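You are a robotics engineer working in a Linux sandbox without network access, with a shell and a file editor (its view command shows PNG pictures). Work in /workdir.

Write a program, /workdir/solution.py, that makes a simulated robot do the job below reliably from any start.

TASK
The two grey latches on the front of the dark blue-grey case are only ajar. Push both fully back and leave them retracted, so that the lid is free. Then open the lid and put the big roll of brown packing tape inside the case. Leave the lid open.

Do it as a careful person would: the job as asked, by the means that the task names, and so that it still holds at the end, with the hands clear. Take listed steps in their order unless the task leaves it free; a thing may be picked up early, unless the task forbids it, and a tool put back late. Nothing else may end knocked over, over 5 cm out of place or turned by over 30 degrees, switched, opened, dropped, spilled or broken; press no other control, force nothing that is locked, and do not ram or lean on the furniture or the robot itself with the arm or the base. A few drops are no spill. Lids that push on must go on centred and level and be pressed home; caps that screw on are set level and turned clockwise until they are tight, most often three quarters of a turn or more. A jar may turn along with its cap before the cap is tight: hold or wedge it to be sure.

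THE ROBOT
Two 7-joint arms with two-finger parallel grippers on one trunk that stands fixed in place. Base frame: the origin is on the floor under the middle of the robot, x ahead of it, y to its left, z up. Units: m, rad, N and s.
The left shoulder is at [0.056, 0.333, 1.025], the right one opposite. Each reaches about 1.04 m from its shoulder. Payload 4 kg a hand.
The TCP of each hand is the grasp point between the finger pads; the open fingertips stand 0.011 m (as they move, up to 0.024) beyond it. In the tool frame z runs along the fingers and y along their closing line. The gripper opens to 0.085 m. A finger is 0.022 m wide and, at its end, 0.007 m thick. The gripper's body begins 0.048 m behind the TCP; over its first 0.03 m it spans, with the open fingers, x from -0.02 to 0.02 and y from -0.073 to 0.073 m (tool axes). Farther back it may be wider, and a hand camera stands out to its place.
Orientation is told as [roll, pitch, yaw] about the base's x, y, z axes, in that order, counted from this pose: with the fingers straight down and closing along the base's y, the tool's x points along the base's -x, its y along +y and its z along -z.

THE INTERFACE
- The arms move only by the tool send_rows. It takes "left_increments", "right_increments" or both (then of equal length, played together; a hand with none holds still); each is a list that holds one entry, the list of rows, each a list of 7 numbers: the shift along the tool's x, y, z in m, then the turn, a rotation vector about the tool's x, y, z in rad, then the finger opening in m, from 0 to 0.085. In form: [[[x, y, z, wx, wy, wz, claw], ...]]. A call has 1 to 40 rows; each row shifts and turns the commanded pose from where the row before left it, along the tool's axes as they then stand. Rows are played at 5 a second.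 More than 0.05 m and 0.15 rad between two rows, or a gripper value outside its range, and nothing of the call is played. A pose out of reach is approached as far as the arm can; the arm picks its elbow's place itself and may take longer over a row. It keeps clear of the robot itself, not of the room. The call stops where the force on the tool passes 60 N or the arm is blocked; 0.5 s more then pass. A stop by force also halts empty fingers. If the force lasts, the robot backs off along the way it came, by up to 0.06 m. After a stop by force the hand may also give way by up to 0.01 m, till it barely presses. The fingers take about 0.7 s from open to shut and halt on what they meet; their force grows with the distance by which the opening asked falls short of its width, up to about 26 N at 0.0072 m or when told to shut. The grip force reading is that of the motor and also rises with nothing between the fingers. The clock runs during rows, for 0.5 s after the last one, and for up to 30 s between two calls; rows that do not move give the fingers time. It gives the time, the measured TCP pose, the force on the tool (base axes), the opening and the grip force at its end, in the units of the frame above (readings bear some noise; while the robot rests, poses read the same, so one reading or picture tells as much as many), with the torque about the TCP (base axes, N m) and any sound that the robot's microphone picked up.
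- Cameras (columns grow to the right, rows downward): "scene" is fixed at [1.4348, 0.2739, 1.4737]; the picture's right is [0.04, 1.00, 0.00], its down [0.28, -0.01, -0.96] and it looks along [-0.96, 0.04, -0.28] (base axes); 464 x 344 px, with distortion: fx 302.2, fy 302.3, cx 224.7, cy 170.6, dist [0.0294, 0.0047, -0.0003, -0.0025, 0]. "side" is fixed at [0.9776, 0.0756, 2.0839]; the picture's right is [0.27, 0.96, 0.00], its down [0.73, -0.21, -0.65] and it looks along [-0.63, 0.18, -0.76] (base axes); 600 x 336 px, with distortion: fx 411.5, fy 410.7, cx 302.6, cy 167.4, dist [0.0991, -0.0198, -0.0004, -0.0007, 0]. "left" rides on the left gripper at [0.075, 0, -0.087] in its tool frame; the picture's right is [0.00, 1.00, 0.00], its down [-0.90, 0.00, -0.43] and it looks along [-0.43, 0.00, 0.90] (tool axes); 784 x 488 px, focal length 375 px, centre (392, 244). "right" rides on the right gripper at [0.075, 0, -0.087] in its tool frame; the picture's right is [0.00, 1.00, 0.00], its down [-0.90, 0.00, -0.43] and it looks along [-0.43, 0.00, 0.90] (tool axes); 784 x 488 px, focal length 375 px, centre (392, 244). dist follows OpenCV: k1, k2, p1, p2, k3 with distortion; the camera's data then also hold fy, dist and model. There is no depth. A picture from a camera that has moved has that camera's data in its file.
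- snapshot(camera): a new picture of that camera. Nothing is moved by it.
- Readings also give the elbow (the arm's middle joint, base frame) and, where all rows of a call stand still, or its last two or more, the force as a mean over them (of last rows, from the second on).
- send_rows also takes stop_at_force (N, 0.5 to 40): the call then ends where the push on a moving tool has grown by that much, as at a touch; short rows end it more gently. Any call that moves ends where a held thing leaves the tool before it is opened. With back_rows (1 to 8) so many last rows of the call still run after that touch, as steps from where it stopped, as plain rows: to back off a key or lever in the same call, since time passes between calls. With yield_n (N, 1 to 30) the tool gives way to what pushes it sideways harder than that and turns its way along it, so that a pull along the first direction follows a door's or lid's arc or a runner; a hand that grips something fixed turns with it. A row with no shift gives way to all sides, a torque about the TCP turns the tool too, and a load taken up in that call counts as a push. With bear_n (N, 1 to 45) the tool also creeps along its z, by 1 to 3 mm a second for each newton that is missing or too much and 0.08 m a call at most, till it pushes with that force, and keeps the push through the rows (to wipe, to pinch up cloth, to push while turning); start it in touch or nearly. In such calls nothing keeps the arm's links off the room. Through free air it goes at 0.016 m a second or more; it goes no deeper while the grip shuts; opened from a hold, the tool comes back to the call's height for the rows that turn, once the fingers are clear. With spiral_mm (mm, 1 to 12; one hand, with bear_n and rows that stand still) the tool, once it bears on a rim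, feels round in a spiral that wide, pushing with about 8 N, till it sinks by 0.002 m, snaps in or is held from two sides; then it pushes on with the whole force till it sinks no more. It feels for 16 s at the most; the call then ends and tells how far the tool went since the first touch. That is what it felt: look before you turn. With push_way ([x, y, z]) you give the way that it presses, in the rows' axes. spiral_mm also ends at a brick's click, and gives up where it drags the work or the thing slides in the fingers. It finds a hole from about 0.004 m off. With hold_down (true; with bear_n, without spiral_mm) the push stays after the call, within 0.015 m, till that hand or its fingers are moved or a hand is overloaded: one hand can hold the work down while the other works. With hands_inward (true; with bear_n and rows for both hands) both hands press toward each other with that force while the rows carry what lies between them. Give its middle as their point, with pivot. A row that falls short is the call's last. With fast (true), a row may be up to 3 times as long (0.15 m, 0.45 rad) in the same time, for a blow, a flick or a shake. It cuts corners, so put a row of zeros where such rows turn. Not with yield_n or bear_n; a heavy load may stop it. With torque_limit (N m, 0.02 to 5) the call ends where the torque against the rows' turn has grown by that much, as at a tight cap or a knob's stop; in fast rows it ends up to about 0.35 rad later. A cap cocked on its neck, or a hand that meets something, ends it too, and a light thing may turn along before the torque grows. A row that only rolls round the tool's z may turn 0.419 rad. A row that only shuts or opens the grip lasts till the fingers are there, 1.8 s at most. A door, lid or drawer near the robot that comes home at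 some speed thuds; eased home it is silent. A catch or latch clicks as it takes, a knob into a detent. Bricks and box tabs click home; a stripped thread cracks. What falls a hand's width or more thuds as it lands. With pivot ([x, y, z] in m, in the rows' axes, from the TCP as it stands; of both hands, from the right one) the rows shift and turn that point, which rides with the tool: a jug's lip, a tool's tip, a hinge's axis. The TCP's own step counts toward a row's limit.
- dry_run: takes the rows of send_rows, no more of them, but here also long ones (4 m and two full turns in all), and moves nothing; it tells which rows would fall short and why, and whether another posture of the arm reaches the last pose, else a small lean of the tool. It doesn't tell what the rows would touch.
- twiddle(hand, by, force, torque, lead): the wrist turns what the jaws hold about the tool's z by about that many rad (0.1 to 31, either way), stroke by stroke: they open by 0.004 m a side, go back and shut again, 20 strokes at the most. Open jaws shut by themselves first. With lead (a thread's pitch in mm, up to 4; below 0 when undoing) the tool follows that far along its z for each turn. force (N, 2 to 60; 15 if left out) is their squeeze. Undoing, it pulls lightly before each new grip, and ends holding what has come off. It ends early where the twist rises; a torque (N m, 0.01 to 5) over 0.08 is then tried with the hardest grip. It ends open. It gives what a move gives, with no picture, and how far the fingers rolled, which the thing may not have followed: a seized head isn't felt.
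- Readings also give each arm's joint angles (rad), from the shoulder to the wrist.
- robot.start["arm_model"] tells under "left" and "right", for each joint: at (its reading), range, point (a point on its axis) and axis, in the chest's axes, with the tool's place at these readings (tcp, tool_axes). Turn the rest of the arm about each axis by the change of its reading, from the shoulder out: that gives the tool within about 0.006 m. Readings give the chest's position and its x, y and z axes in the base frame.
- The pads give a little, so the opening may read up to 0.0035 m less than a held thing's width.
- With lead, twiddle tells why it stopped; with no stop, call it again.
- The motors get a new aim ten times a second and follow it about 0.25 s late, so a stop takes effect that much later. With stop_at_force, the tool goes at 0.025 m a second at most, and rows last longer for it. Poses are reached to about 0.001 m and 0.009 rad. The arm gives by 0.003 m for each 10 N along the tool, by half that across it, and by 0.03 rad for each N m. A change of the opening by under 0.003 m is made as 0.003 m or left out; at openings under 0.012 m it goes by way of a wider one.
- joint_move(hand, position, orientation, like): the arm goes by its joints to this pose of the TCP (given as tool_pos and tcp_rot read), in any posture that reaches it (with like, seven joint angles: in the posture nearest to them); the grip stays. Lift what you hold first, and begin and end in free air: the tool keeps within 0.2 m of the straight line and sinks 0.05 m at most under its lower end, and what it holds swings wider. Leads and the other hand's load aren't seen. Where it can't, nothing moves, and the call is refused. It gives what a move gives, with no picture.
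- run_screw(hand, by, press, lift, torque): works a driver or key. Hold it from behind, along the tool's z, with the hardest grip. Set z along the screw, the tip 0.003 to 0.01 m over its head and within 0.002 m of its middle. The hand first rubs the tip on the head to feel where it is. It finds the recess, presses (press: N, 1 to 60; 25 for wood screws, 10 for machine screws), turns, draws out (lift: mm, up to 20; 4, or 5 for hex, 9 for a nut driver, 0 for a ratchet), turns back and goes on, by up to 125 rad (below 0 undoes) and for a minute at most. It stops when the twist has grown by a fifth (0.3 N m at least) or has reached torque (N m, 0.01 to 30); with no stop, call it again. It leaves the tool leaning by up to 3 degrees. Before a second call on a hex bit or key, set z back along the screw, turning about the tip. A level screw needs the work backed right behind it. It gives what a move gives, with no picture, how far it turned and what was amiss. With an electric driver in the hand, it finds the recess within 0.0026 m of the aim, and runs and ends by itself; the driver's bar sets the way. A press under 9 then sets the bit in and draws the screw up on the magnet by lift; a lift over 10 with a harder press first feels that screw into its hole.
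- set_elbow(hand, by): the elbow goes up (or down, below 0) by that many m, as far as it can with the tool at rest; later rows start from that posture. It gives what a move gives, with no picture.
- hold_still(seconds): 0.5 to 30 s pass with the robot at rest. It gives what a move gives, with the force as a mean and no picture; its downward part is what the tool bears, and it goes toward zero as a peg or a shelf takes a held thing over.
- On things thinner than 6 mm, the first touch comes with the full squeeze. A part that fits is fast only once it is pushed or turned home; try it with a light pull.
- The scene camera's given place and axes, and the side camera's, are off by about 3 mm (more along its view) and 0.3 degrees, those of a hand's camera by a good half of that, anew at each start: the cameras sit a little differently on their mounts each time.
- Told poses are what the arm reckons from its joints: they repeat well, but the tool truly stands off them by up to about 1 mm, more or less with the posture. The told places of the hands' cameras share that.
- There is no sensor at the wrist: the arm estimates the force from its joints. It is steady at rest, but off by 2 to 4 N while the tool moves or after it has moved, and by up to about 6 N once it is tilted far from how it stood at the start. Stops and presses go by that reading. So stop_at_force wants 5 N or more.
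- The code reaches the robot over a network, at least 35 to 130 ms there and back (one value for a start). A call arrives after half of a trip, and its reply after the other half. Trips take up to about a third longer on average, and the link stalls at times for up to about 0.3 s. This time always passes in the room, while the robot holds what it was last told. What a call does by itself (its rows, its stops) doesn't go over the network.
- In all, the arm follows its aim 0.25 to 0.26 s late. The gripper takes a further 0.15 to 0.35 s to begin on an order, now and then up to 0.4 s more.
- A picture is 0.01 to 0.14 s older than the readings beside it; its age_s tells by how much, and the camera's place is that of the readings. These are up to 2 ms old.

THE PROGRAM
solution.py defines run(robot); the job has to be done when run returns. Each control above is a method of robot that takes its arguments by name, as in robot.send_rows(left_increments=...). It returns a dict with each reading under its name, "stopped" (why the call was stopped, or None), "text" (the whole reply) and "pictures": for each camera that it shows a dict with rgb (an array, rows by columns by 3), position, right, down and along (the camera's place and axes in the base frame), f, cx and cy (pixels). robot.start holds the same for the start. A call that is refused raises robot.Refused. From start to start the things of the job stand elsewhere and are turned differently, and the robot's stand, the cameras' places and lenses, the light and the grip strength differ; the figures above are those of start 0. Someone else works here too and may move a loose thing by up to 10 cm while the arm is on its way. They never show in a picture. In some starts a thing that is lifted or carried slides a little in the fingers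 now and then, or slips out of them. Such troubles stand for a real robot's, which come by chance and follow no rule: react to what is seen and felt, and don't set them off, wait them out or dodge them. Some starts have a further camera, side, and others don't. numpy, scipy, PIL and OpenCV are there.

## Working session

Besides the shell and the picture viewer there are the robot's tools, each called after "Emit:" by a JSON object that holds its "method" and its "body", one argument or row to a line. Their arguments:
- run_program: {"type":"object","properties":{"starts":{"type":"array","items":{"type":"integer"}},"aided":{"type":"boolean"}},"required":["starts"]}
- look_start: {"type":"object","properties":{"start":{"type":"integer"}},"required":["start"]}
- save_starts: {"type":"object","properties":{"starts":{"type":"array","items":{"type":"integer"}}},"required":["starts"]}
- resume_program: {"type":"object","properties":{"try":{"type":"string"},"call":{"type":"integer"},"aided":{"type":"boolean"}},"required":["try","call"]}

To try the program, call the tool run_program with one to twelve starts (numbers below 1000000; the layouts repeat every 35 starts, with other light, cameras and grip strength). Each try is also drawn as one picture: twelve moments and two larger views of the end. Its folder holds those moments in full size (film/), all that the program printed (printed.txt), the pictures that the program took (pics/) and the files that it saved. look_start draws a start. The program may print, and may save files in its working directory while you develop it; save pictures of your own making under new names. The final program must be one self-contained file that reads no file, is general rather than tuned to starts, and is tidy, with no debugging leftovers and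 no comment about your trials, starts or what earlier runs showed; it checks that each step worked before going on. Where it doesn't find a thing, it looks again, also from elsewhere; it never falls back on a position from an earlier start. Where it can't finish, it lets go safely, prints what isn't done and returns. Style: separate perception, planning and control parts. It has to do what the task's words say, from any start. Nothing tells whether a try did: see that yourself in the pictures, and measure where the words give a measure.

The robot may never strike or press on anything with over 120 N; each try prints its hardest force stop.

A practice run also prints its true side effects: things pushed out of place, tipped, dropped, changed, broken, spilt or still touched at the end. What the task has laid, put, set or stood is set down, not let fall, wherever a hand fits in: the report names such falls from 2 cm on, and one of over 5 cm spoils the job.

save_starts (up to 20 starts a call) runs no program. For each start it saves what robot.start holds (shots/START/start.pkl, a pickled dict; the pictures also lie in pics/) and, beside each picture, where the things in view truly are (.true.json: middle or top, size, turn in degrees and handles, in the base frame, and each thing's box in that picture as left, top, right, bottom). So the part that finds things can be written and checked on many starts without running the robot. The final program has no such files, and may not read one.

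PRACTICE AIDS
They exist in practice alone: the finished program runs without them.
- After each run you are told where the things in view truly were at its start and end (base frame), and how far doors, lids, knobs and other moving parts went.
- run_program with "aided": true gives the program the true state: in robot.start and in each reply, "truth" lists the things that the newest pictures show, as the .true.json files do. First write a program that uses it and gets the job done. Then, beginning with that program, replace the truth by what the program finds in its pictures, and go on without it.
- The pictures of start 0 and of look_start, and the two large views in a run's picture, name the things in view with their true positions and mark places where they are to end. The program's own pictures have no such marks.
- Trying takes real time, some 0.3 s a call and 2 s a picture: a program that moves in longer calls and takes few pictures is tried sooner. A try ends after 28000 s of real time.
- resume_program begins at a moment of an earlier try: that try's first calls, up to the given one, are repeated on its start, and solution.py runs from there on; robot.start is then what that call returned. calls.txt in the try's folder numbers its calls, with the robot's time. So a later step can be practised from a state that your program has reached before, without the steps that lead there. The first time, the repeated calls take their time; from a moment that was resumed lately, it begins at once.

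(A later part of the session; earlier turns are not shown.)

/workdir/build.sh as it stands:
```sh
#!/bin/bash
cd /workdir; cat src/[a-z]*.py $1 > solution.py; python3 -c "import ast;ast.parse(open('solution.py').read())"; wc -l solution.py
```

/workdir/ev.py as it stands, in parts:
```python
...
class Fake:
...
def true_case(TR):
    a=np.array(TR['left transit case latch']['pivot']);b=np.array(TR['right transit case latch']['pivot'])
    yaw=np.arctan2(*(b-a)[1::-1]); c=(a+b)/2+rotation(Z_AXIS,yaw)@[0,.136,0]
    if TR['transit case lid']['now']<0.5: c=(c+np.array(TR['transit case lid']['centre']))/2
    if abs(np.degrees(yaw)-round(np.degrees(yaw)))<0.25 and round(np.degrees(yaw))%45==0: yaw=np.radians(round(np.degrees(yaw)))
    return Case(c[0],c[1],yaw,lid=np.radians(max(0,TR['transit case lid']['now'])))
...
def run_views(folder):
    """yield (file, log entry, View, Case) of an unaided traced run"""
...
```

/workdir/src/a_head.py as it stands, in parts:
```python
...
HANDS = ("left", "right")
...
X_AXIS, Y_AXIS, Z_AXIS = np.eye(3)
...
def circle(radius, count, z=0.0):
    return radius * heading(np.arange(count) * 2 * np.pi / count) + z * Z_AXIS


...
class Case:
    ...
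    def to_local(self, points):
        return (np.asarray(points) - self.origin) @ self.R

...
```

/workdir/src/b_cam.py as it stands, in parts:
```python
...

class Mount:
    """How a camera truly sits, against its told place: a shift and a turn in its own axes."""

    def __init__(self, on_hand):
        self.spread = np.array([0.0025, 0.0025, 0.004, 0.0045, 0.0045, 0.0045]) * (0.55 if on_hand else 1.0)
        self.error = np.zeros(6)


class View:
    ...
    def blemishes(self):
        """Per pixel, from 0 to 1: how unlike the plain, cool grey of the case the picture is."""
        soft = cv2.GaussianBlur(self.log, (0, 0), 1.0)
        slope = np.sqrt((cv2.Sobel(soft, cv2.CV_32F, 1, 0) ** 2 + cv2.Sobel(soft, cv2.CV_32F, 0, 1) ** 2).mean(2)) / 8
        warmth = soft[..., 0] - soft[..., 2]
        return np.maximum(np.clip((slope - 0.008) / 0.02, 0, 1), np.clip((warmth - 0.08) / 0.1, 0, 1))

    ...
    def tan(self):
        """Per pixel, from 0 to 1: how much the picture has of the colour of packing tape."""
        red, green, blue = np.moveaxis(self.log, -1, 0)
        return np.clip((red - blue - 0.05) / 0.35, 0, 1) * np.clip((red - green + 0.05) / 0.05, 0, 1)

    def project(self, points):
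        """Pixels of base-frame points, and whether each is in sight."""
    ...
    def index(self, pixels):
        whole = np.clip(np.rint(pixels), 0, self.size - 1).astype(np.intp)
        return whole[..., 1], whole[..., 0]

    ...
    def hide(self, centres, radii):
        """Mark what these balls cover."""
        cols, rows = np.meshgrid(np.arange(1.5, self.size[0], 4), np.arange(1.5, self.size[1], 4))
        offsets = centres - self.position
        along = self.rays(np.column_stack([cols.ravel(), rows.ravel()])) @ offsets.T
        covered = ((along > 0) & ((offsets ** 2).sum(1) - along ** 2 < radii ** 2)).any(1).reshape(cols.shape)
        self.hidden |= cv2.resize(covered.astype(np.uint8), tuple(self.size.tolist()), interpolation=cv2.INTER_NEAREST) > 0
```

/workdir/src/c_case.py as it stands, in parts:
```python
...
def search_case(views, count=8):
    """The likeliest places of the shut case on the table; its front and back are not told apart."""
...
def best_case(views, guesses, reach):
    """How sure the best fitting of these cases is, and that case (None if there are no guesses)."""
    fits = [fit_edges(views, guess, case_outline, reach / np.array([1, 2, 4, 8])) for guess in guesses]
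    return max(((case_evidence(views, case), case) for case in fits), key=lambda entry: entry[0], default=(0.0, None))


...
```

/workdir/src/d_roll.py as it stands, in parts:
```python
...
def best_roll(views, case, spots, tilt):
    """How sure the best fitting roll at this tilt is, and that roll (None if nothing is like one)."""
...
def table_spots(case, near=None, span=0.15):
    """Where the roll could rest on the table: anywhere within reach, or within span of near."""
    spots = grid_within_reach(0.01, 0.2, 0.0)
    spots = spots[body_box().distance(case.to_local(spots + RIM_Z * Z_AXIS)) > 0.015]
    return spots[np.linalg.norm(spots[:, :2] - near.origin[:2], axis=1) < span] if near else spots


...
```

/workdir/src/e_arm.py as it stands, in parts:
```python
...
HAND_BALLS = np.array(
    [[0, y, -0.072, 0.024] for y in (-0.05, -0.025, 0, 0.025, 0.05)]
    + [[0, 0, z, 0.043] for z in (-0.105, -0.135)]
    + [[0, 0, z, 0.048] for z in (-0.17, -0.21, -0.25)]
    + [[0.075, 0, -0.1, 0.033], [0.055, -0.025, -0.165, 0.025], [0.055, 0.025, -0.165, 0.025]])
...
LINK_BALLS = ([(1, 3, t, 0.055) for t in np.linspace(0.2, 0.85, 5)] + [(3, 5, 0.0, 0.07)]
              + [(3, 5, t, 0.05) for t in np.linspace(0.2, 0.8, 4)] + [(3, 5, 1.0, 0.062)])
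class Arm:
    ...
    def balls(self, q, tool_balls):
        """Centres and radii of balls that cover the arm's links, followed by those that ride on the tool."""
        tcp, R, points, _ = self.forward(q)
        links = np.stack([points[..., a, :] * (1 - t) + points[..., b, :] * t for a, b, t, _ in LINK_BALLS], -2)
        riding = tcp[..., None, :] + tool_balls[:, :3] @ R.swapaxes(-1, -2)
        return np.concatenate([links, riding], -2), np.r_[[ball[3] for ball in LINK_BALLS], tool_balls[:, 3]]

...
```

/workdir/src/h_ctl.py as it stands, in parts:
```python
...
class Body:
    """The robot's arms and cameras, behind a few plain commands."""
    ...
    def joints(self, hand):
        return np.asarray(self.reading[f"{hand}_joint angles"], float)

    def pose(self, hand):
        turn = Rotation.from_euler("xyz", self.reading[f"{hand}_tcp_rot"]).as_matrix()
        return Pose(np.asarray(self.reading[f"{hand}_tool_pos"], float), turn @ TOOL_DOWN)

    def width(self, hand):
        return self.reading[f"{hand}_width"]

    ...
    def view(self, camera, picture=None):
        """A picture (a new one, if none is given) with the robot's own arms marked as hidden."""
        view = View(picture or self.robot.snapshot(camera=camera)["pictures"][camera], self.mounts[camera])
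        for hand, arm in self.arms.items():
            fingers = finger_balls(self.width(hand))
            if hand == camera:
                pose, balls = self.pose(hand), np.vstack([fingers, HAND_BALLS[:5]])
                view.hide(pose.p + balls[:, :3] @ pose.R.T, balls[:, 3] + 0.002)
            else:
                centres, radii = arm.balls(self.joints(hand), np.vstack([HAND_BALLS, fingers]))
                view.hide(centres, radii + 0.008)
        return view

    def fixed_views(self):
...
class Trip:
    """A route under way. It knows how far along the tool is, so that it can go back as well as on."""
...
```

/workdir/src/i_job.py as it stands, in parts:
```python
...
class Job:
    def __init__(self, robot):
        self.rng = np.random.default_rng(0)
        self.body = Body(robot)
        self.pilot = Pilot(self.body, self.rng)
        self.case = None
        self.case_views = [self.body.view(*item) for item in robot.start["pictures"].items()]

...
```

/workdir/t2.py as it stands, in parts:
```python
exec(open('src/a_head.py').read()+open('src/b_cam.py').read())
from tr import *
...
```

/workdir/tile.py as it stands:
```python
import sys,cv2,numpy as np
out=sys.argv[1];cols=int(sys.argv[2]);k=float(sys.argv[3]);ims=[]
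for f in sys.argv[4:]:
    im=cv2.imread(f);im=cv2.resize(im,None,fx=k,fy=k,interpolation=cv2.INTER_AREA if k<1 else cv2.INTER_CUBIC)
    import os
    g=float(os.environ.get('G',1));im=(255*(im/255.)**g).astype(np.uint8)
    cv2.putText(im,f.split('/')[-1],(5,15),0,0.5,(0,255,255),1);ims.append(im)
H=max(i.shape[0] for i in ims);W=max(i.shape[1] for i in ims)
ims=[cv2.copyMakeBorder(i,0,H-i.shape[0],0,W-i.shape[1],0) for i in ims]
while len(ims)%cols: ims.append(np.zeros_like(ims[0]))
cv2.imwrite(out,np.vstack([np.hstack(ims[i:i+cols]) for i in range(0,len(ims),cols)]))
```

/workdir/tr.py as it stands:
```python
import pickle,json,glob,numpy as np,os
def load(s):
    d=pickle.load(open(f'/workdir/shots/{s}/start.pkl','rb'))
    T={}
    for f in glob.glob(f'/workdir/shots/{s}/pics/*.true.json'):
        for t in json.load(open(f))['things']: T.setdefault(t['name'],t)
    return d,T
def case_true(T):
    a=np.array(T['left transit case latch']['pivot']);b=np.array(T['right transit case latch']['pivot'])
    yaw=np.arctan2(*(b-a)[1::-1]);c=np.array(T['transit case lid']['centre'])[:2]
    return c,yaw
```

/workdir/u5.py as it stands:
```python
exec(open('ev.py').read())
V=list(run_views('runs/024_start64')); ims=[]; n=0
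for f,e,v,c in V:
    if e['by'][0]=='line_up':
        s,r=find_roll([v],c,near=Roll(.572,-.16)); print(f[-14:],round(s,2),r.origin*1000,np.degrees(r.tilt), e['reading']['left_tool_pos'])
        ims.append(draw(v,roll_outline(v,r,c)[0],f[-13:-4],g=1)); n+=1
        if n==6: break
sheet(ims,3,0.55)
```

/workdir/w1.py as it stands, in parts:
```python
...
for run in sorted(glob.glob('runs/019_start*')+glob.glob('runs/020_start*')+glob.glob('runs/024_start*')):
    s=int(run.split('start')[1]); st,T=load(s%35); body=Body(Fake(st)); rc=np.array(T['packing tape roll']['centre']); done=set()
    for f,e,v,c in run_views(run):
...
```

Emit:
{"method": "save_starts", "body": {
  "starts": [1040,1041,1042,1043,1044,1045,1046,1047,1048,1049,1050,1051,1052,1053,1054,1055,1056,1057,1058,1059]
}}

```text
shots/1040: start.pkl, pics/000_scene.true.json, pics/000_right.true.json, pics/000_left.true.json, pics/000_side.true.json
shots/1041: start.pkl, pics/000_scene.true.json, pics/000_right.true.json, pics/000_left.true.json, pics/000_side.true.json
shots/1042: start.pkl, pics/000_scene.true.json, pics/000_right.true.json, pics/000_left.true.json, pics/000_side.true.json
shots/1043: start.pkl, pics/000_scene.true.json, pics/000_right.true.json, pics/000_left.true.json, pics/000_side.true.json
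shots/1044: start.pkl, pics/000_scene.true.json, pics/000_right.true.json, pics/000_left.true.json, pics/000_side.true.json
shots/1045: start.pkl, pics/000_scene.true.json, pics/000_right.true.json, pics/000_left.true.json, pics/000_side.true.json
shots/1046: start.pkl, pics/000_scene.true.json, pics/000_right.true.json, pics/000_left.true.json, pics/000_side.true.json
shots/1047: start.pkl, pics/000_scene.true.json, pics/000_right.true.json, pics/000_left.true.json, pics/000_side.true.json
shots/1048: start.pkl, pics/000_scene.true.json, pics/000_right.true.json, pics/000_left.true.json, pics/000_side.true.json
shots/1049: start.pkl, pics/000_scene.true.json, pics/000_right.true.json, pics/000_left.true.json, pics/000_side.true.json
shots/1050: start.pkl, pics/000_scene.true.json, pics/000_right.true.json, pics/000_left.true.json, pics/000_side.true.json
shots/1051: start.pkl, pics/000_scene.true.json, pics/000_right.true.json, pics/000_left.true.json, pics/000_side.true.json
shots/1052: start.pkl, pics/000_scene.true.json, pics/000_right.true.json, pics/000_left.true.json, pics/000_side.true.json
shots/1053: start.pkl, pics/000_scene.true.json, pics/000_right.true.json, pics/000_left.true.json, pics/000_side.true.json
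shots/1054: start.pkl, pics/000_scene.true.json, pics/000_right.true.json, pics/000_left.true.json, pics/000_side.true.json
shots/1055: start.pkl, pics/000_scene.true.json, pics/000_right.true.json, pics/000_left.true.json, pics/000_side.true.json
shots/1056: start.pkl, pics/000_scene.true.json, pics/000_right.true.json, pics/000_left.true.json, pics/000_side.true.json
shots/1057: start.pkl, pics/000_scene.true.json, pics/000_right.true.json, pics/000_left.true.json, pics/000_side.true.json
shots/1058: start.pkl, pics/000_scene.true.json, pics/000_right.true.json, pics/000_left.true.json, pics/000_side.true.json
shots/1059: start.pkl, pics/000_scene.true.json, pics/000_right.true.json, pics/000_left.true.json, pics/000_side.true.json
```

Emit:
{"method": "save_starts", "body": {
  "starts": [1060,1061,1062,1063,1064,1065,1066,1067,1068,1069,1070,1071,1072,1073,1074,1075,1076,1077,1078,1079]
}}

```text
shots/1060: start.pkl, pics/000_scene.true.json, pics/000_right.true.json, pics/000_left.true.json, pics/000_side.true.json
shots/1061: start.pkl, pics/000_scene.true.json, pics/000_right.true.json, pics/000_left.true.json, pics/000_side.true.json
shots/1062: start.pkl, pics/000_scene.true.json, pics/000_right.true.json, pics/000_left.true.json, pics/000_side.true.json
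shots/1063: start.pkl, pics/000_scene.true.json, pics/000_right.true.json, pics/000_left.true.json, pics/000_side.true.json
shots/1064: start.pkl, pics/000_scene.true.json, pics/000_right.true.json, pics/000_left.true.json, pics/000_side.true.json
shots/1065: start.pkl, pics/000_scene.true.json, pics/000_right.true.json, pics/000_left.true.json, pics/000_side.true.json
shots/1066: start.pkl, pics/000_scene.true.json, pics/000_right.true.json, pics/000_left.true.json, pics/000_side.true.json
shots/1067: start.pkl, pics/000_scene.true.json, pics/000_right.true.json, pics/000_left.true.json, pics/000_side.true.json
shots/1068: start.pkl, pics/000_scene.true.json, pics/000_right.true.json, pics/000_left.true.json, pics/000_side.true.json
shots/1069: start.pkl, pics/000_scene.true.json, pics/000_right.true.json, pics/000_left.true.json, pics/000_side.true.json
shots/1070: start.pkl, pics/000_scene.true.json, pics/000_right.true.json, pics/000_left.true.json, pics/000_side.true.json
shots/1071: start.pkl, pics/000_scene.true.json, pics/000_right.true.json, pics/000_left.true.json, pics/000_side.true.json
shots/1072: start.pkl, pics/000_scene.true.json, pics/000_right.true.json, pics/000_left.true.json, pics/000_side.true.json
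shots/1073: start.pkl, pics/000_scene.true.json, pics/000_right.true.json, pics/000_left.true.json, pics/000_side.true.json
shots/1074: start.pkl, pics/000_scene.true.json, pics/000_right.true.json, pics/000_left.true.json, pics/000_side.true.json
shots/1075: start.pkl, pics/000_scene.true.json, pics/000_right.true.json, pics/000_left.true.json, pics/000_side.true.json
shots/1076: start.pkl, pics/000_scene.true.json, pics/000_right.true.json, pics/000_left.true.json, pics/000_side.true.json
shots/1077: start.pkl, pics/000_scene.true.json, pics/000_right.true.json, pics/000_left.true.json, pics/000_side.true.json
shots/1078: start.pkl, pics/000_scene.true.json, pics/000_right.true.json, pics/000_left.true.json, pics/000_side.true.json
shots/1079: start.pkl, pics/000_scene.true.json, pics/000_right.true.json, pics/000_left.true.json, pics/000_side.true.json
```

Emit:
{"method": "save_starts", "body": {
  "starts": [1080,1081,1082,1083,1084,1085,1086,1087,1088,1089,1090,1091,1092,1093,1094,1095,1096,1097,1098,1099]
}}

```text
shots/1080: start.pkl, pics/000_scene.true.json, pics/000_right.true.json, pics/000_left.true.json, pics/000_side.true.json
shots/1081: start.pkl, pics/000_scene.true.json, pics/000_right.true.json, pics/000_left.true.json, pics/000_side.true.json
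shots/1082: start.pkl, pics/000_scene.true.json, pics/000_right.true.json, pics/000_left.true.json, pics/000_side.true.json
shots/1083: start.pkl, pics/000_scene.true.json, pics/000_right.true.json, pics/000_left.true.json, pics/000_side.true.json
shots/1084: start.pkl, pics/000_scene.true.json, pics/000_right.true.json, pics/000_left.true.json, pics/000_side.true.json
shots/1085: start.pkl, pics/000_scene.true.json, pics/000_right.true.json, pics/000_left.true.json, pics/000_side.true.json
shots/1086: start.pkl, pics/000_scene.true.json, pics/000_right.true.json, pics/000_left.true.json, pics/000_side.true.json
shots/1087: start.pkl, pics/000_scene.true.json, pics/000_right.true.json, pics/000_left.true.json, pics/000_side.true.json
shots/1088: start.pkl, pics/000_scene.true.json, pics/000_right.true.json, pics/000_left.true.json, pics/000_side.true.json
shots/1089: start.pkl, pics/000_scene.true.json, pics/000_right.true.json, pics/000_left.true.json, pics/000_side.true.json
shots/1090: start.pkl, pics/000_scene.true.json, pics/000_right.true.json, pics/000_left.true.json, pics/000_side.true.json
shots/1091: start.pkl, pics/000_scene.true.json, pics/000_right.true.json, pics/000_left.true.json, pics/000_side.true.json
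shots/1092: start.pkl, pics/000_scene.true.json, pics/000_right.true.json, pics/000_left.true.json, pics/000_side.true.json
shots/1093: start.pkl, pics/000_scene.true.json, pics/000_right.true.json, pics/000_left.true.json, pics/000_side.true.json
shots/1094: start.pkl, pics/000_scene.true.json, pics/000_right.true.json, pics/000_left.true.json, pics/000_side.true.json
shots/1095: start.pkl, pics/000_scene.true.json, pics/000_right.true.json, pics/000_left.true.json, pics/000_side.true.json
shots/1096: start.pkl, pics/000_scene.true.json, pics/000_right.true.json, pics/000_left.true.json, pics/000_side.true.json
shots/1097: start.pkl, pics/000_scene.true.json, pics/000_right.true.json, pics/000_left.true.json, pics/000_side.true.json
shots/1098: start.pkl, pics/000_scene.true.json, pics/000_right.true.json, pics/000_left.true.json, pics/000_side.true.json
shots/1099: start.pkl, pics/000_scene.true.json, pics/000_right.true.json, pics/000_left.true.json, pics/000_side.true.json
```

```bash
cd /workdir; cat > w3.py <<'E'
exec(open('ev.py').read())
np.set_printoptions(precision=2,floatmode='fixed')
rows=[]
for d in sorted(glob.glob('shots/*/start.pkl')):
    s=int(d.split('/')[1]); st,T=load(s); body=Body(Fake(st))
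    for cam,pic in st['pictures'].items():
        v=body.view(cam,pic)
        if cam in HANDS: L=v.log[ndimage.binary_erosion(v.hidden,iterations=14)]
        else:
            P=np.vstack([body.arms[h].balls(body.joints(h),HAND_BALLS)[0][:len(LINK_BALLS)] for h in HANDS]); v.hidden[:]=False
            P=(P[:,None]+np.vstack([np.eye(3),-np.eye(3)])*0.015).reshape(-1,3); px,ok=v.project(P); L=v.log[v.index(px[ok])]
        g=v.rgb.astype(np.float32).mean(2); lap=cv2.Laplacian(g,cv2.CV_32F)
        g1=cv2.GaussianBlur(g,(0,0),.7); g2=cv2.GaussianBlur(g,(0,0),2.5)
        sharp=np.percentile(np.hypot(*np.gradient(g1)),99.5)/np.percentile(np.hypot(*np.gradient(g2)),99.5)
        rows.append((s,cam,np.median(L[:,0]-L[:,2]),np.median(L[:,1]-(L[:,0]+L[:,2])/2),np.median(g),np.median(np.abs(lap))/0.6745/np.sqrt(20),sharp,(v.rgb.max(2)>250).mean(),len(L)))
pickle.dump(rows,open('v/cams.pkl','wb'))
print(len(rows))
for grp in (('scene','side'),HANDS):
    R=[r for r in rows if r[1] in grp]; print(grp,'least ref',min(r[-1] for r in R))
    for i,name in enumerate(('warm','green','median','noise','sharp','clipped')):
        R.sort(key=lambda r:r[2+i]); f=lambda r:'%d%s %.2f'%(r[0],r[1][:2],r[2+i])
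        print(' ',name,[f(r) for r in R[:5]],'mid %.2f'%R[len(R)//2][2+i],[f(r) for r in R[-6:]])
E
timeout 500 python3 w3.py
```

```text
560
('scene', 'side') least ref 39
  warm ['1010si -0.10', '1087sc -0.09', '1012si -0.07', '36si -0.06', '1076si -0.06'] mid 0.06 ['1029sc 0.20', '27si 0.21', '1025sc 0.21', '1053si 0.24', '1034sc 0.24', '1018si 0.25']
  green ['1018si -0.03', '29sc -0.03', '1012sc -0.02', '4si -0.02', '1048si -0.02'] mid 0.00 ['1073si 0.03', '1058si 0.03', '1078sc 0.03', '1053sc 0.03', '1042sc 0.03', '1029si 0.07']
  median ['1071sc 53.33', '1082sc 68.67', '1090sc 70.33', '17sc 71.33', '1032sc 71.33'] mid 105.33 ['1070si 137.00', '1057si 138.00', '1039si 140.00', '1078si 141.33', '21si 143.00', '14si 145.00']
  noise ['1066si 0.66', '1094si 0.66', '20si 0.66', '34si 0.66', '1084si 0.66'] mid 1.33 ['7sc 2.32', '20sc 2.32', '1078sc 2.43', '1005sc 2.54', '14sc 2.54', '1033sc 2.87']
  sharp ['1005si 1.89', '1034si 1.97', '24si 1.98', '1048si 1.98', '33si 1.99'] mid 2.47 ['28sc 2.86', '16sc 2.88', '1080sc 2.93', '27sc 2.97', '1095sc 3.04', '1098sc 3.12']
  clipped ['1005si 0.00', '24si 0.00', '28si 0.00', '34si 0.00', '1020si 0.00'] mid 0.01 ['1014sc 0.05', '20si 0.05', '1014si 0.05', '1062sc 0.07', '21sc 0.12', '1026si 0.12']
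('left', 'right') least ref 51918
  warm ['1038ri -0.14', '32ri -0.09', '1010le -0.06', '33le -0.06', '38ri -0.05'] mid 0.10 ['1016le 0.25', '1084le 0.25', '1037ri 0.27', '1021ri 0.30', '1036le 0.33', '1053le 0.33']
  green ['1092le -0.02', '1000ri -0.02', '1079le -0.02', '1061ri -0.02', '1079ri -0.02'] mid 0.01 ['1053ri 0.04', '1071ri 0.04', '1002ri 0.04', '1036ri 0.04', '1038ri 0.05', '1029le 0.06']
  median ['1096le 41.33', '1003le 43.00', '1005ri 43.00', '1080le 44.67', '1007le 45.33'] mid 94.33 ['34le 151.00', '1010ri 151.67', '14ri 154.33', '1031le 154.67', '1014le 160.33', '1071le 186.00']
  noise ['1069le 0.44', '0ri 0.44', '15le 0.44', '31ri 0.44', '7ri 0.44'] mid 0.88 ['1046le 1.66', '1041le 1.66', '1ri 1.66', '1022le 1.66', '1099le 1.66', '30le 1.77']
  sharp ['1029ri 1.56', '1064ri 1.56', '1058le 1.63', '1033le 1.64', '1047le 1.65'] mid 2.07 ['1084ri 2.76', '1057le 2.76', '1029le 2.96', '1064le 3.16', '14le 3.27', '1099le 3.40']
  clipped ['1029ri 0.00', '1064ri 0.00', '1058le 0.00', '1034ri 0.00', '22ri 0.00'] mid 0.00 ['1052ri 0.03', '1041ri 0.03', '1016ri 0.03', '1052le 0.03', '37le 0.09', '1071le 0.33']
```

```bash
cd /workdir; cat > w4.py <<'E'
exec(open('ev.py').read())
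np.set_printoptions(precision=2,floatmode='fixed')
for run,n in (('024_start64',('055','074','064')),('020_start56',None),('024_start67',None)):
  V=[x for x in run_views('runs/'+run) if x[1]['by'][0] in('line_up','pick_up') and (not n or x[0][-12:-9] in n)][:3]
  st,T=load(int(run[-2:])%35); rc=np.array(T['packing tape roll']['centre']); Ts=[];Rs=[]
  for f,e,v,c in V:
    P=rc+np.array([[x,y,-.024] for x in np.arange(0,.3,.003) for y in np.arange(-.12,.15,.003) if np.hypot(x,y)>.11]); px,ok=v.project(P); Ts.append(v.log[v.index(px[ok])])
    P=rc+np.vstack([circle(r,200,.024) for r in (.044,.048,.052)]+[circle(.0565,200,z) for z in (-.015,0,.015)]); px,ok=v.project(P); Rs.append(v.log[v.index(px[ok])])
  print(run)
  for name,A in (('table',np.vstack(Ts)),('roll',np.vstack(Rs))):
    g=np.exp(A.max(1))-12; out=[]
    for lo,hi in zip((0,40,70,110,150,190,225,245),(40,70,110,150,190,225,245,300)):
        m=(g>lo)&(g<=hi)
        if m.sum()>15: out.append('%d: %.2f/%.2f'%(lo,np.median(A[m,0]-A[m,1]),np.median(A[m,1]-A[m,2])))
    print(' ',name,' '.join(out))
E
timeout 500 python3 w4.py; G=1 python3 tile.py v/a.png 3 0.55 shots/1071/pics/000_left.png shots/1071/pics/000_scene.png shots/21/pics/000_scene.png shots/1026/pics/000_side.png shots/1053/pics/000_left.png shots/1038/pics/000_right.png
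```

```text
024_start64
  table 0: -0.22/0.68 40: 0.27/0.21 70: 0.30/0.20 110: 0.29/0.19 150: 0.29/0.18 190: 0.30/0.18 225: 0.30/0.18 245: 0.28/0.18
  roll 70: 0.56/0.53 110: 0.56/0.53 150: 0.54/0.49 190: 0.46/0.45 225: 0.55/0.56 245: 0.31/0.38
020_start56
  table 0: -0.09/-0.06 40: -0.07/-0.05 70: 0.02/0.07 110: -0.02/0.04 150: -0.03/0.03
  roll 0: 0.05/0.10 40: 0.16/0.14 70: 0.23/0.33 110: 0.23/0.36 150: 0.22/0.36 190: 0.28/0.45 225: 0.26/0.40 245: 0.19/0.35
024_start67
  table 0: -0.13/-0.15 40: -0.03/-0.02 70: -0.03/-0.02
  roll 0: 0.04/0.03 40: 0.16/0.18 70: 0.16/0.23 110: 0.25/0.33 150: 0.23/0.33 190: 0.22/0.32 225: 0.08/0.07
```

View /workdir/v/a.png

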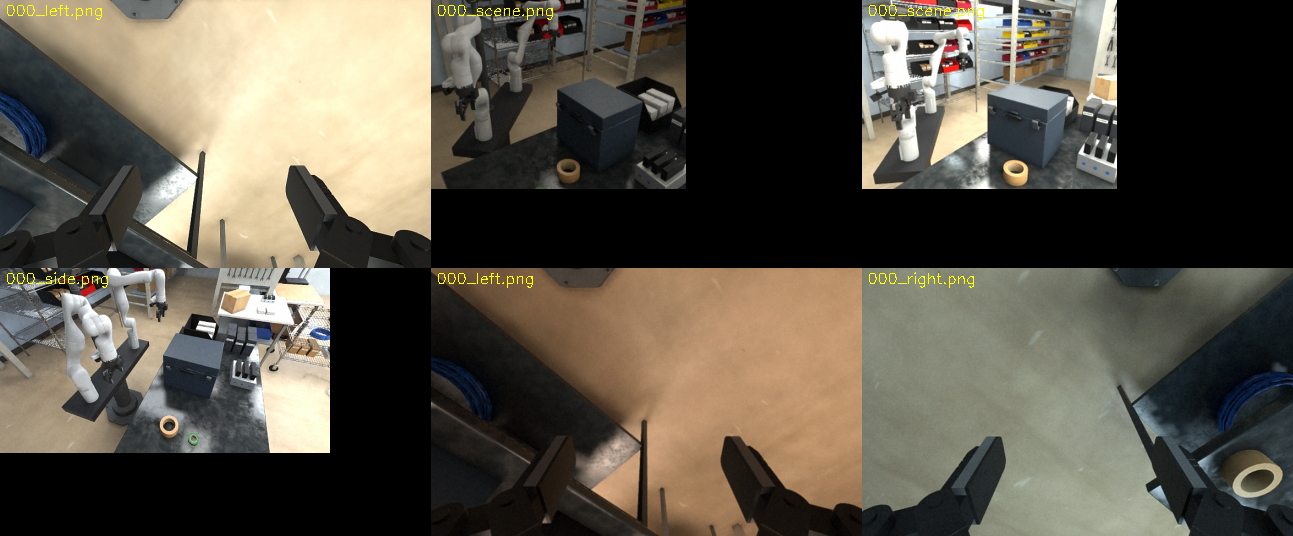

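```bash
cd /workdir; python3 - <<'E'
def sub(f,a,b):
    s=open(f).read(); assert s.count(a)==1,(f,a,s.count(a)); open(f,'w').write(s.replace(a,b))
f='src/b_cam.py'
sub(f,'np.clip((warmth - 0.08) / 0.1, 0, 1)','np.clip((warmth - 0.04) / 0.1, 0, 1)')
sub(f,'''        return np.clip((red - blue - 0.05) / 0.35, 0, 1) * np.clip((red - green + 0.05) / 0.05, 0, 1)
''','''        red = np.where(self.rgb[..., 0] > CLIPPED, np.maximum(red, green + 0.65 * (green - blue)), red)
        return np.clip((red - blue - 0.02) / 0.33, 0, 1) * np.clip((red - green + 0.05) / 0.05, 0, 1)
''')
sub(f,'''class Mount:''','''CLIPPED = 245


class Mount:''')
s=open(f).read().rstrip('\n')+'''

    def balance(self):
        """Take out the camera's colour cast, going by what is marked as hidden: the robot's own grey parts."""
        depth = cv2.distanceTransform(self.hidden.astype(np.uint8), cv2.DIST_L2, 3)
        if depth.any():
            grey = self.log[(depth > np.median(depth[self.hidden])) & (self.rgb.max(-1) < CLIPPED)]
            if len(grey) > 50:
                self.log -= np.median(grey - grey.mean(1, keepdims=True), 0)
'''
open(f,'w').write(s)
sub('src/h_ctl.py','''                view.hide(centres, radii + 0.008)
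''','''                view.hide(centres, radii + 0.008)
        view.balance()
''')
E
cat > w5.py <<'E'
exec(open('ev.py').read())
# per-picture cast estimate through the runs
for run in ['runs/024_start64','runs/024_start68','runs/020_start55','runs/020_start56','runs/022_start4','runs/019_start76','runs/020_start61']:
    out={}
    for f,e,v,c in run_views(run):
        raw=np.log(cv2.GaussianBlur(v.rgb.astype(np.float32),(0,0),.8)+12)[0,0]-v.log[0,0]
        out.setdefault(e['cam'],[]).append(raw[0]-raw[2])
    print(run[-2:],{k:'%.2f..%.2f'%(min(x),max(x)) for k,x in out.items()},flush=True)
E
timeout 500 python3 w5.py; python3 u5.py
```

```text
64 {'scene': '0.02..0.03', 'right': '0.00..0.11', 'left': '0.52..0.64'}
68 {'scene': '0.06..0.07', 'right': '-0.00..0.09', 'left': '0.05..0.10'}
55 {'scene': '0.04..0.06', 'right': '0.04..0.09', 'left': '-0.01..0.06', 'side': '-0.02..0.01'}
56 {'scene': '0.08..0.11', 'right': '0.15..0.23', 'left': '0.15..0.22', 'side': '0.13..0.15'}
t4 {'scene': '0.03..0.04', 'right': '0.07..0.12', 'left': '0.01..0.08', 'side': '0.03..0.03'}
76 {'scene': '0.09..0.11', 'right': '0.08..0.12', 'left': '0.06..0.18', 'side': '0.08..0.09'}
61 {'scene': '0.12..0.14', 'right': '0.03..0.16', 'left': '0.20..0.25', 'side': '0.07..0.08'}
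s/055_left.png 0.85 [ 573.1 -159.   824. ] 0.0 [0.5129, -0.1772, 0.9592]
s/064_left.png 0.89 [ 571.7 -159.6  824. ] 0.0 [0.6009, -0.1067, 0.959]
s/074_left.png 0.89 [ 573.  -158.8  824. ] 0.0 [0.5073, -0.191, 0.9552]
s/084_left.png 0.89 [ 571.8 -160.2  824. ] 0.0 [0.5821, -0.0999, 0.9589]
s/093_left.png 0.88 [ 572.5 -158.7  824. ] 0.0 [0.5173, -0.184, 0.9597]
s/102_left.png 0.9 [ 571.6 -159.8  824. ] 0.0 [0.5941, -0.103, 0.9595]
```

```bash
cd /workdir; cat > w6.py <<'E'
exec(open('ev.py').read())
noside=sys.argv[1]=='noside'; res=[]
for d in sorted(glob.glob('shots/*/start.pkl')):
    s=int(d.split('/')[1]); st,T=load(s); body=Body(Fake(st)); tc=true_case(T)
    views=[body.view(c,p) for c,p in st['pictures'].items() if not(noside and c=='side')]
    sure,case=best_case(views,search_case(views),0.024)
    err=np.linalg.norm(case.origin-tc.origin) if case else 9
    fixed=[v for v,c in zip(views,[c for c in st['pictures'] if not(noside and c=='side')]) if c not in HANDS]
    rs,roll=best_roll(fixed,tc,table_spots(tc),0.0)
    rerr=np.linalg.norm(roll.origin-T['packing tape roll']['centre']) if roll else 9
    res.append((s,sure,err,rs,rerr))
    if sure<0.5 or err>0.012 or rs<0.78 or rerr>0.012: print('%d (L%d) case %.2f %.3f roll %.2f %.3f'%(s,s%35,sure,err,rs,rerr),flush=True)
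A=np.array(res); np.set_printoptions(precision=3); print(len(A),np.percentile(A[:,1:],[5,50,95],axis=0))
E
(OMP_NUM_THREADS=1 python3 w6.py side > v/o1.txt 2>&1 & OMP_NUM_THREADS=1 python3 w6.py noside > v/o2.txt 2>&1; wait); cat v/o1.txt; echo; cat v/o2.txt
```

```text
Still running in the background as job /tmp/bash_jobs.1000/8d496a258f7c (pid 6601).
```

```bash
cd /workdir; cat v/o1.txt; echo; cat v/o2.txt; cat > dev_sag.py <<'E'

# ---- dev: how the roll really hangs during the carry (aided)
def _truth(job):
    r = job.body.robot.snapshot(camera='scene'); r2 = job.body.robot.snapshot(camera='side')
    for t in list(r['truth']) + list(r2['truth']):
        if t['name'] == 'packing tape roll': return t
_to0 = Trip.to
_G = {}
def _to2(s, name, **k):
    job = _G['job']
    if name == 'lift' and s.place == 3:
        t = _truth(job); p = s.body.pose(s.hand)
        _G['off'] = (np.array(t['centre']) - p.p) @ p.R if t else None; _G['up'] = Z_AXIS @ p.R
        print('  grip tilt %.0f' % np.degrees(np.arccos(-p.R[2, 2])))
    def show(tag):
        p = s.body.pose(s.hand); t = _truth(job)
        if _G.get('off') is None: return
        nom = p.p + p.R @ _G['off']
        print('   ', tag, 'nominal', job.case.to_local(nom), 'lean %.0f' % np.degrees(np.arccos(min(1, (p.R @ _G['up'])[2]))), 'true-nom', t and (1e3 * (np.array(t['centre']) - nom)).round(0), t and (t.get('tilt'), t.get('foot_top_z')), 'w %.4f' % s.body.width(s.hand))
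    if name == 'over' and s.place == 4:
        ok = _to0(s, 'carry', **k); show('before' if ok else 'STOP')
        if not ok: return False
        ok = _to0(s, 'over', **k); show('over' if ok else 'STOP')
        return ok
    return _to0(s, name, **k)
Trip.to = _to2
_do = Job.find_case
def _fc(job): _G['job'] = job; _do(job)
Job.find_case = _fc
E
./build.sh "dev_trace.py dev_sag.py"
```

```text
1 (L1) case 0.71 0.001 roll 0.88 0.014
1013 (L33) case 0.68 0.006 roll 0.88 0.016
1028 (L13) case 0.58 0.007 roll 0.80 0.013
1038 (L23) case 0.48 0.005 roll 0.89 0.005
1073 (L23) case 0.41 0.032 roll 0.89 0.012
140 [[0.56  0.001 0.855 0.001]
 [0.667 0.003 0.9   0.004]
 [0.751 0.006 0.932 0.01 ]]

1 (L1) case 0.62 0.001 roll 0.88 0.014
10 (L10) case 0.49 0.006 roll 0.85 0.005
1002 (L22) case 0.42 0.026 roll 0.84 0.005
1003 (L23) case 0.47 0.001 roll 0.83 0.006
1013 (L33) case 0.70 0.008 roll 0.88 0.016
1028 (L13) case 0.61 0.016 roll 0.80 0.013
1033 (L18) case 0.39 0.013 roll 0.88 0.010
1035 (L20) case 0.42 0.003 roll 0.86 0.003
1038 (L23) case 0.47 0.009 roll 0.86 0.007
1046 (L31) case 0.71 0.011 roll 0.88 0.013
1047 (L32) case 0.40 0.007 roll 0.81 0.010
1054 (L4) case 0.45 0.001 roll 0.88 0.006
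1067 (L17) case 0.61 0.010 roll 0.85 0.017
1073 (L23) case 0.44 0.005 roll 0.86 0.013
1085 (L0) case 0.48 0.005 roll 0.87 0.001
1093 (L8) case 0.47 0.003 roll 0.83 0.002
1099 (L14) case 0.46 0.006 roll 0.85 0.016
18 (L18) case 0.49 0.002 roll 0.88 0.006
23 (L23) case 0.48 0.001 roll 0.73 0.010
24 (L24) case 0.47 0.006 roll 0.87 0.007
6 (L6) case 0.62 0.014 roll 0.87 0.007
7 (L7) case 0.46 0.003 roll 0.72 0.005
140 [[0.462 0.001 0.814 0.001]
 [0.608 0.004 0.863 0.006]
 [0.707 0.011 0.888 0.012]]
1585 solution.py
```

Emit:
{"method": "run_program", "body": {
  "starts": [68,62,27],
  "aided": true
}}

```text
start 68: the program ran to its end; ended at 159 s after 83 calls; force stops 0; side effects: none; picture: runs/030_start68/film.png
truly, at the start (base frame, m): left transit case latch middle [0.595, 0.137, 1.035], turned to 25.0 degrees (shut 0.0, open 80.0); right transit case latch middle [0.855, 0.137, 1.035], turned to 25.0 degrees (shut 0.0, open 80.0); transit case lid middle [0.725, 0.289, 1.102], turned to -0.0 degrees (shut 0.0, open 105.0); packing tape roll middle [0.649, -0.265, 0.824], turned 62.0 degrees; transit case middle [0.725, 0.282, 0.925], turned 0.0 degrees
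truly, at the end (base frame, m): left transit case latch middle [0.595, 0.134, 1.016], turned to 80.0 degrees (shut 0.0, open 80.0); right transit case latch middle [0.855, 0.134, 1.016], turned to 80.0 degrees (shut 0.0, open 80.0); transit case lid middle [0.724, 0.511, 1.168], turned to 105.0 degrees (shut 0.0, open 105.0); packing tape roll middle [0.784, 0.269, 0.832], turned 116.0 degrees; transit case middle [0.725, 0.283, 0.925], turned 0.0 degrees
truly, parts that move: left transit case latch turns from 0 (shut) to 80 (open) degrees: 25 at the start, 25 to 80 on the way, 80 at the end; right transit case latch turns from 0 (shut) to 80 (open) degrees: 25 at the start, 25 to 80 on the way, 80 at the end; transit case lid turns from 0 (shut) to 105 (open) degrees: -0 at the start, -0 to 105 on the way, 105 at the end
t0 395 r 0.31 0.06    L-0.13 25: 0.97 (0.70)measure True (0.7247 0.2905 0.02 lid 0)
t17 121 r 0.79 0.52  ev 0.68 lid 0   L-0.13 25: 0.71 (0.23)   L-0.13 75: 0.72 (0.24)latch True (0.7253 0.2908 0.11 lid 0)
t38 36 r 1.30 0.84  ev 0.67 lid 0   L+0.13 25: 0.67 (0.33)   L+0.13 80: 0.76 (0.34)latch True (0.7251 0.2908 0.08 lid 0)
t54 822 l 0.82 0.04  ev 0.53 lid 0 ev 0.80 lid 105roll (array([ 0.646, -0.264,  0.824]), 1, 0)
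t97 33 l 2.73 1.43 pick True w 0.0220
  grip tilt 24
    before nominal [-0.008 -0.268  1.119] lean 15 true-nom [-0.  0. -1.] (15, [1.075, 1.162]) w 0.0220
  t124 to over True place 7 err [ 3. -0. -1.] F [1.2, -1.0, -2.2] w 0.022  []
    over nominal [ 0.06  -0.021  1.119] lean 15 true-nom [-0.  0. -1.] (15, [1.074, 1.162]) w 0.0220
 ev 0.74 lid 105 set 0 roll None
t137 436 r 0.23 0.07  ev 0.79 lid 105   L-0.13 80: 0.95 (0.77)   L+0.13 80: 0.60 (0.16)Done: both latches are retracted, the lid is open and the roll is in the case.
cpu 19

start 62: the program ran to its end; ended at 162 s after 95 calls; force stops 0; side effects: none; picture: runs/030_start62/film.png
truly, at the start (base frame, m): left transit case latch middle [0.595, -0.04, 1.035], turned to 25.0 degrees (shut 0.0, open 80.0); right transit case latch middle [0.855, -0.04, 1.035], turned to 25.0 degrees (shut 0.0, open 80.0); transit case lid middle [0.725, 0.112, 1.102], turned to -0.0 degrees (shut 0.0, open 105.0); packing tape roll middle [0.729, -0.396, 0.824], turned 178.0 degrees; transit case middle [0.725, 0.105, 0.925], turned 0.0 degrees
truly, at the end (base frame, m): left transit case latch middle [0.595, -0.043, 1.016], turned to 80.0 degrees (shut 0.0, open 80.0); right transit case latch middle [0.855, -0.043, 1.016], turned to 80.0 degrees (shut 0.0, open 80.0); transit case lid middle [0.725, 0.334, 1.168], turned to 105.0 degrees (shut 0.0, open 105.0); packing tape roll middle [0.694, 0.068, 0.832], turned -121.0 degrees; transit case middle [0.725, 0.106, 0.925], turned 0.0 degrees
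truly, parts that move: left transit case latch turns from 0 (shut) to 80 (open) degrees: 25 at the start, 25 to 80 on the way, 80 at the end; right transit case latch turns from 0 (shut) to 80 (open) degrees: 25 at the start, 25 to 80 on the way, 80 at the end; transit case lid turns from 0 (shut) to 105 (open) degrees: -0 at the start, -0 to 105 on the way, 105 at the end
t0 328 r 0.25 0.04    L-0.13 25: 0.82 (0.42)measure True (0.7255 0.1136 0.15 lid 0)
t16 121 r 0.77 0.52  ev 0.67 lid 0   L-0.13 25: 0.73 (0.29)   L-0.13 75: 0.77 (0.36)latch True (0.7251 0.1131 0.08 lid 0)
t35 36 r 0.90 0.73  ev 0.68 lid 0   L+0.13 25: 1.04 (0.76)   L+0.13 80: 0.94 (0.61)latch True (0.7247 0.1129 0.06 lid 0)
t48 861 l 0.84 0.04  ev 0.55 lid 0 ev 0.80 lid 105roll (array([ 0.728, -0.395,  0.824]), 0, 0)
t91 47 r 2.25 1.36   REFUSED it found no way there; nothing moved
  HOP left failed want [-0.474 -0.084  1.169  1.315  0.081  1.859 -1.477] have [ 1.136 -0.318  0.965  1.285  0.141  1.244 -0.187] None
pick False w 0.0517
roll (array([ 0.717, -0.305,  0.824]), -5, 0)
t114 15 r 2.81 0.91 pick True w 0.0212
  grip tilt 8
    before nominal [-0.018 -0.268  1.119] lean 15 true-nom [ 0. -0. -1.] (15, [1.077, 1.16]) w 0.0212
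    over nominal [-0.03  -0.043  1.117] lean 15 true-nom [-0. -1.  1.] (15, [1.075, 1.161]) w 0.0212
 ev 0.78 lid 105 set 4 roll None
t149 387 r 0.28 0.13  ev 0.83 lid 105   L-0.13 75: 0.93 (0.70)   L+0.13 75: 0.65 (0.10)Done: both latches are retracted, the lid is open and the roll is in the case.
cpu 24

start 27: the program ran to its end; ended at 160 s after 83 calls; force stops 0; side effects: none; picture: runs/030_start27/film.png
truly, at the start (base frame, m): left transit case latch middle [0.595, -0.04, 1.035], turned to 25.0 degrees (shut 0.0, open 80.0); right transit case latch middle [0.855, -0.04, 1.035], turned to 25.0 degrees (shut 0.0, open 80.0); transit case lid middle [0.725, 0.112, 1.102], turned to -0.0 degrees (shut 0.0, open 105.0); packing tape roll middle [0.729, -0.396, 0.824], turned 178.0 degrees; transit case middle [0.725, 0.105, 0.925], turned 0.0 degrees
truly, at the end (base frame, m): left transit case latch middle [0.595, -0.043, 1.016], turned to 80.0 degrees (shut 0.0, open 80.0); right transit case latch middle [0.855, -0.043, 1.016], turned to 80.0 degrees (shut 0.0, open 80.0); transit case lid middle [0.725, 0.334, 1.168], turned to 105.0 degrees (shut 0.0, open 105.0); packing tape roll middle [0.696, 0.093, 0.832], turned -127.0 degrees; transit case middle [0.725, 0.106, 0.925], turned 0.0 degrees
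truly, parts that move: left transit case latch turns from 0 (shut) to 80 (open) degrees: 25 at the start, 25 to 80 on the way, 80 at the end; right transit case latch turns from 0 (shut) to 80 (open) degrees: 25 at the start, 25 to 80 on the way, 80 at the end; transit case lid turns from 0 (shut) to 105 (open) degrees: -0 at the start, -0 to 105 on the way, 105 at the end
t0 339 r 0.25 0.04    L-0.13 20: 0.74 (0.47)measure True (0.7244 0.1127 -0.06 lid 0)
t15 121 r 0.78 0.52  ev 0.63 lid 0   L-0.13 25: 0.75 (0.22)   L-0.13 80: 0.75 (0.28)latch True (0.7239 0.1127 -0.09 lid 0)
t35 35 r 0.90 0.73  ev 0.68 lid 0   L+0.13 25: 0.99 (0.86)   L+0.13 75: 0.92 (0.46)latch True (0.7236 0.1129 -0.08 lid 0)
t49 857 l 0.81 0.04  ev 0.45 lid 0 ev 0.79 lid 105roll (array([ 0.727, -0.393,  0.824]), -1, 0)
t99 47 r 2.22 1.36 pick True w 0.0218
  grip tilt 16
    before nominal [-0.01  -0.27   1.135] lean 30 true-nom [-0. -0. -0.] (30, [1.081, 1.19]) w 0.0218
    over nominal [-0.028 -0.023  1.136] lean 31 true-nom [ 0. -0.  0.] (31, [1.079, 1.194]) w 0.0218
 ev 0.79 lid 105  t135 to lower True place 9 err [0. 0. 4.] F [0.0, -0.4, -1.8] w 0.022  []
 set -0 roll None
t145 363 r 0.25 0.07  ev 0.80 lid 105   L-0.13 80: 0.93 (0.70)   L+0.13 80: 0.57 (0.24)Done: both latches are retracted, the lid is open and the roll is in the case.
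cpu 24
```

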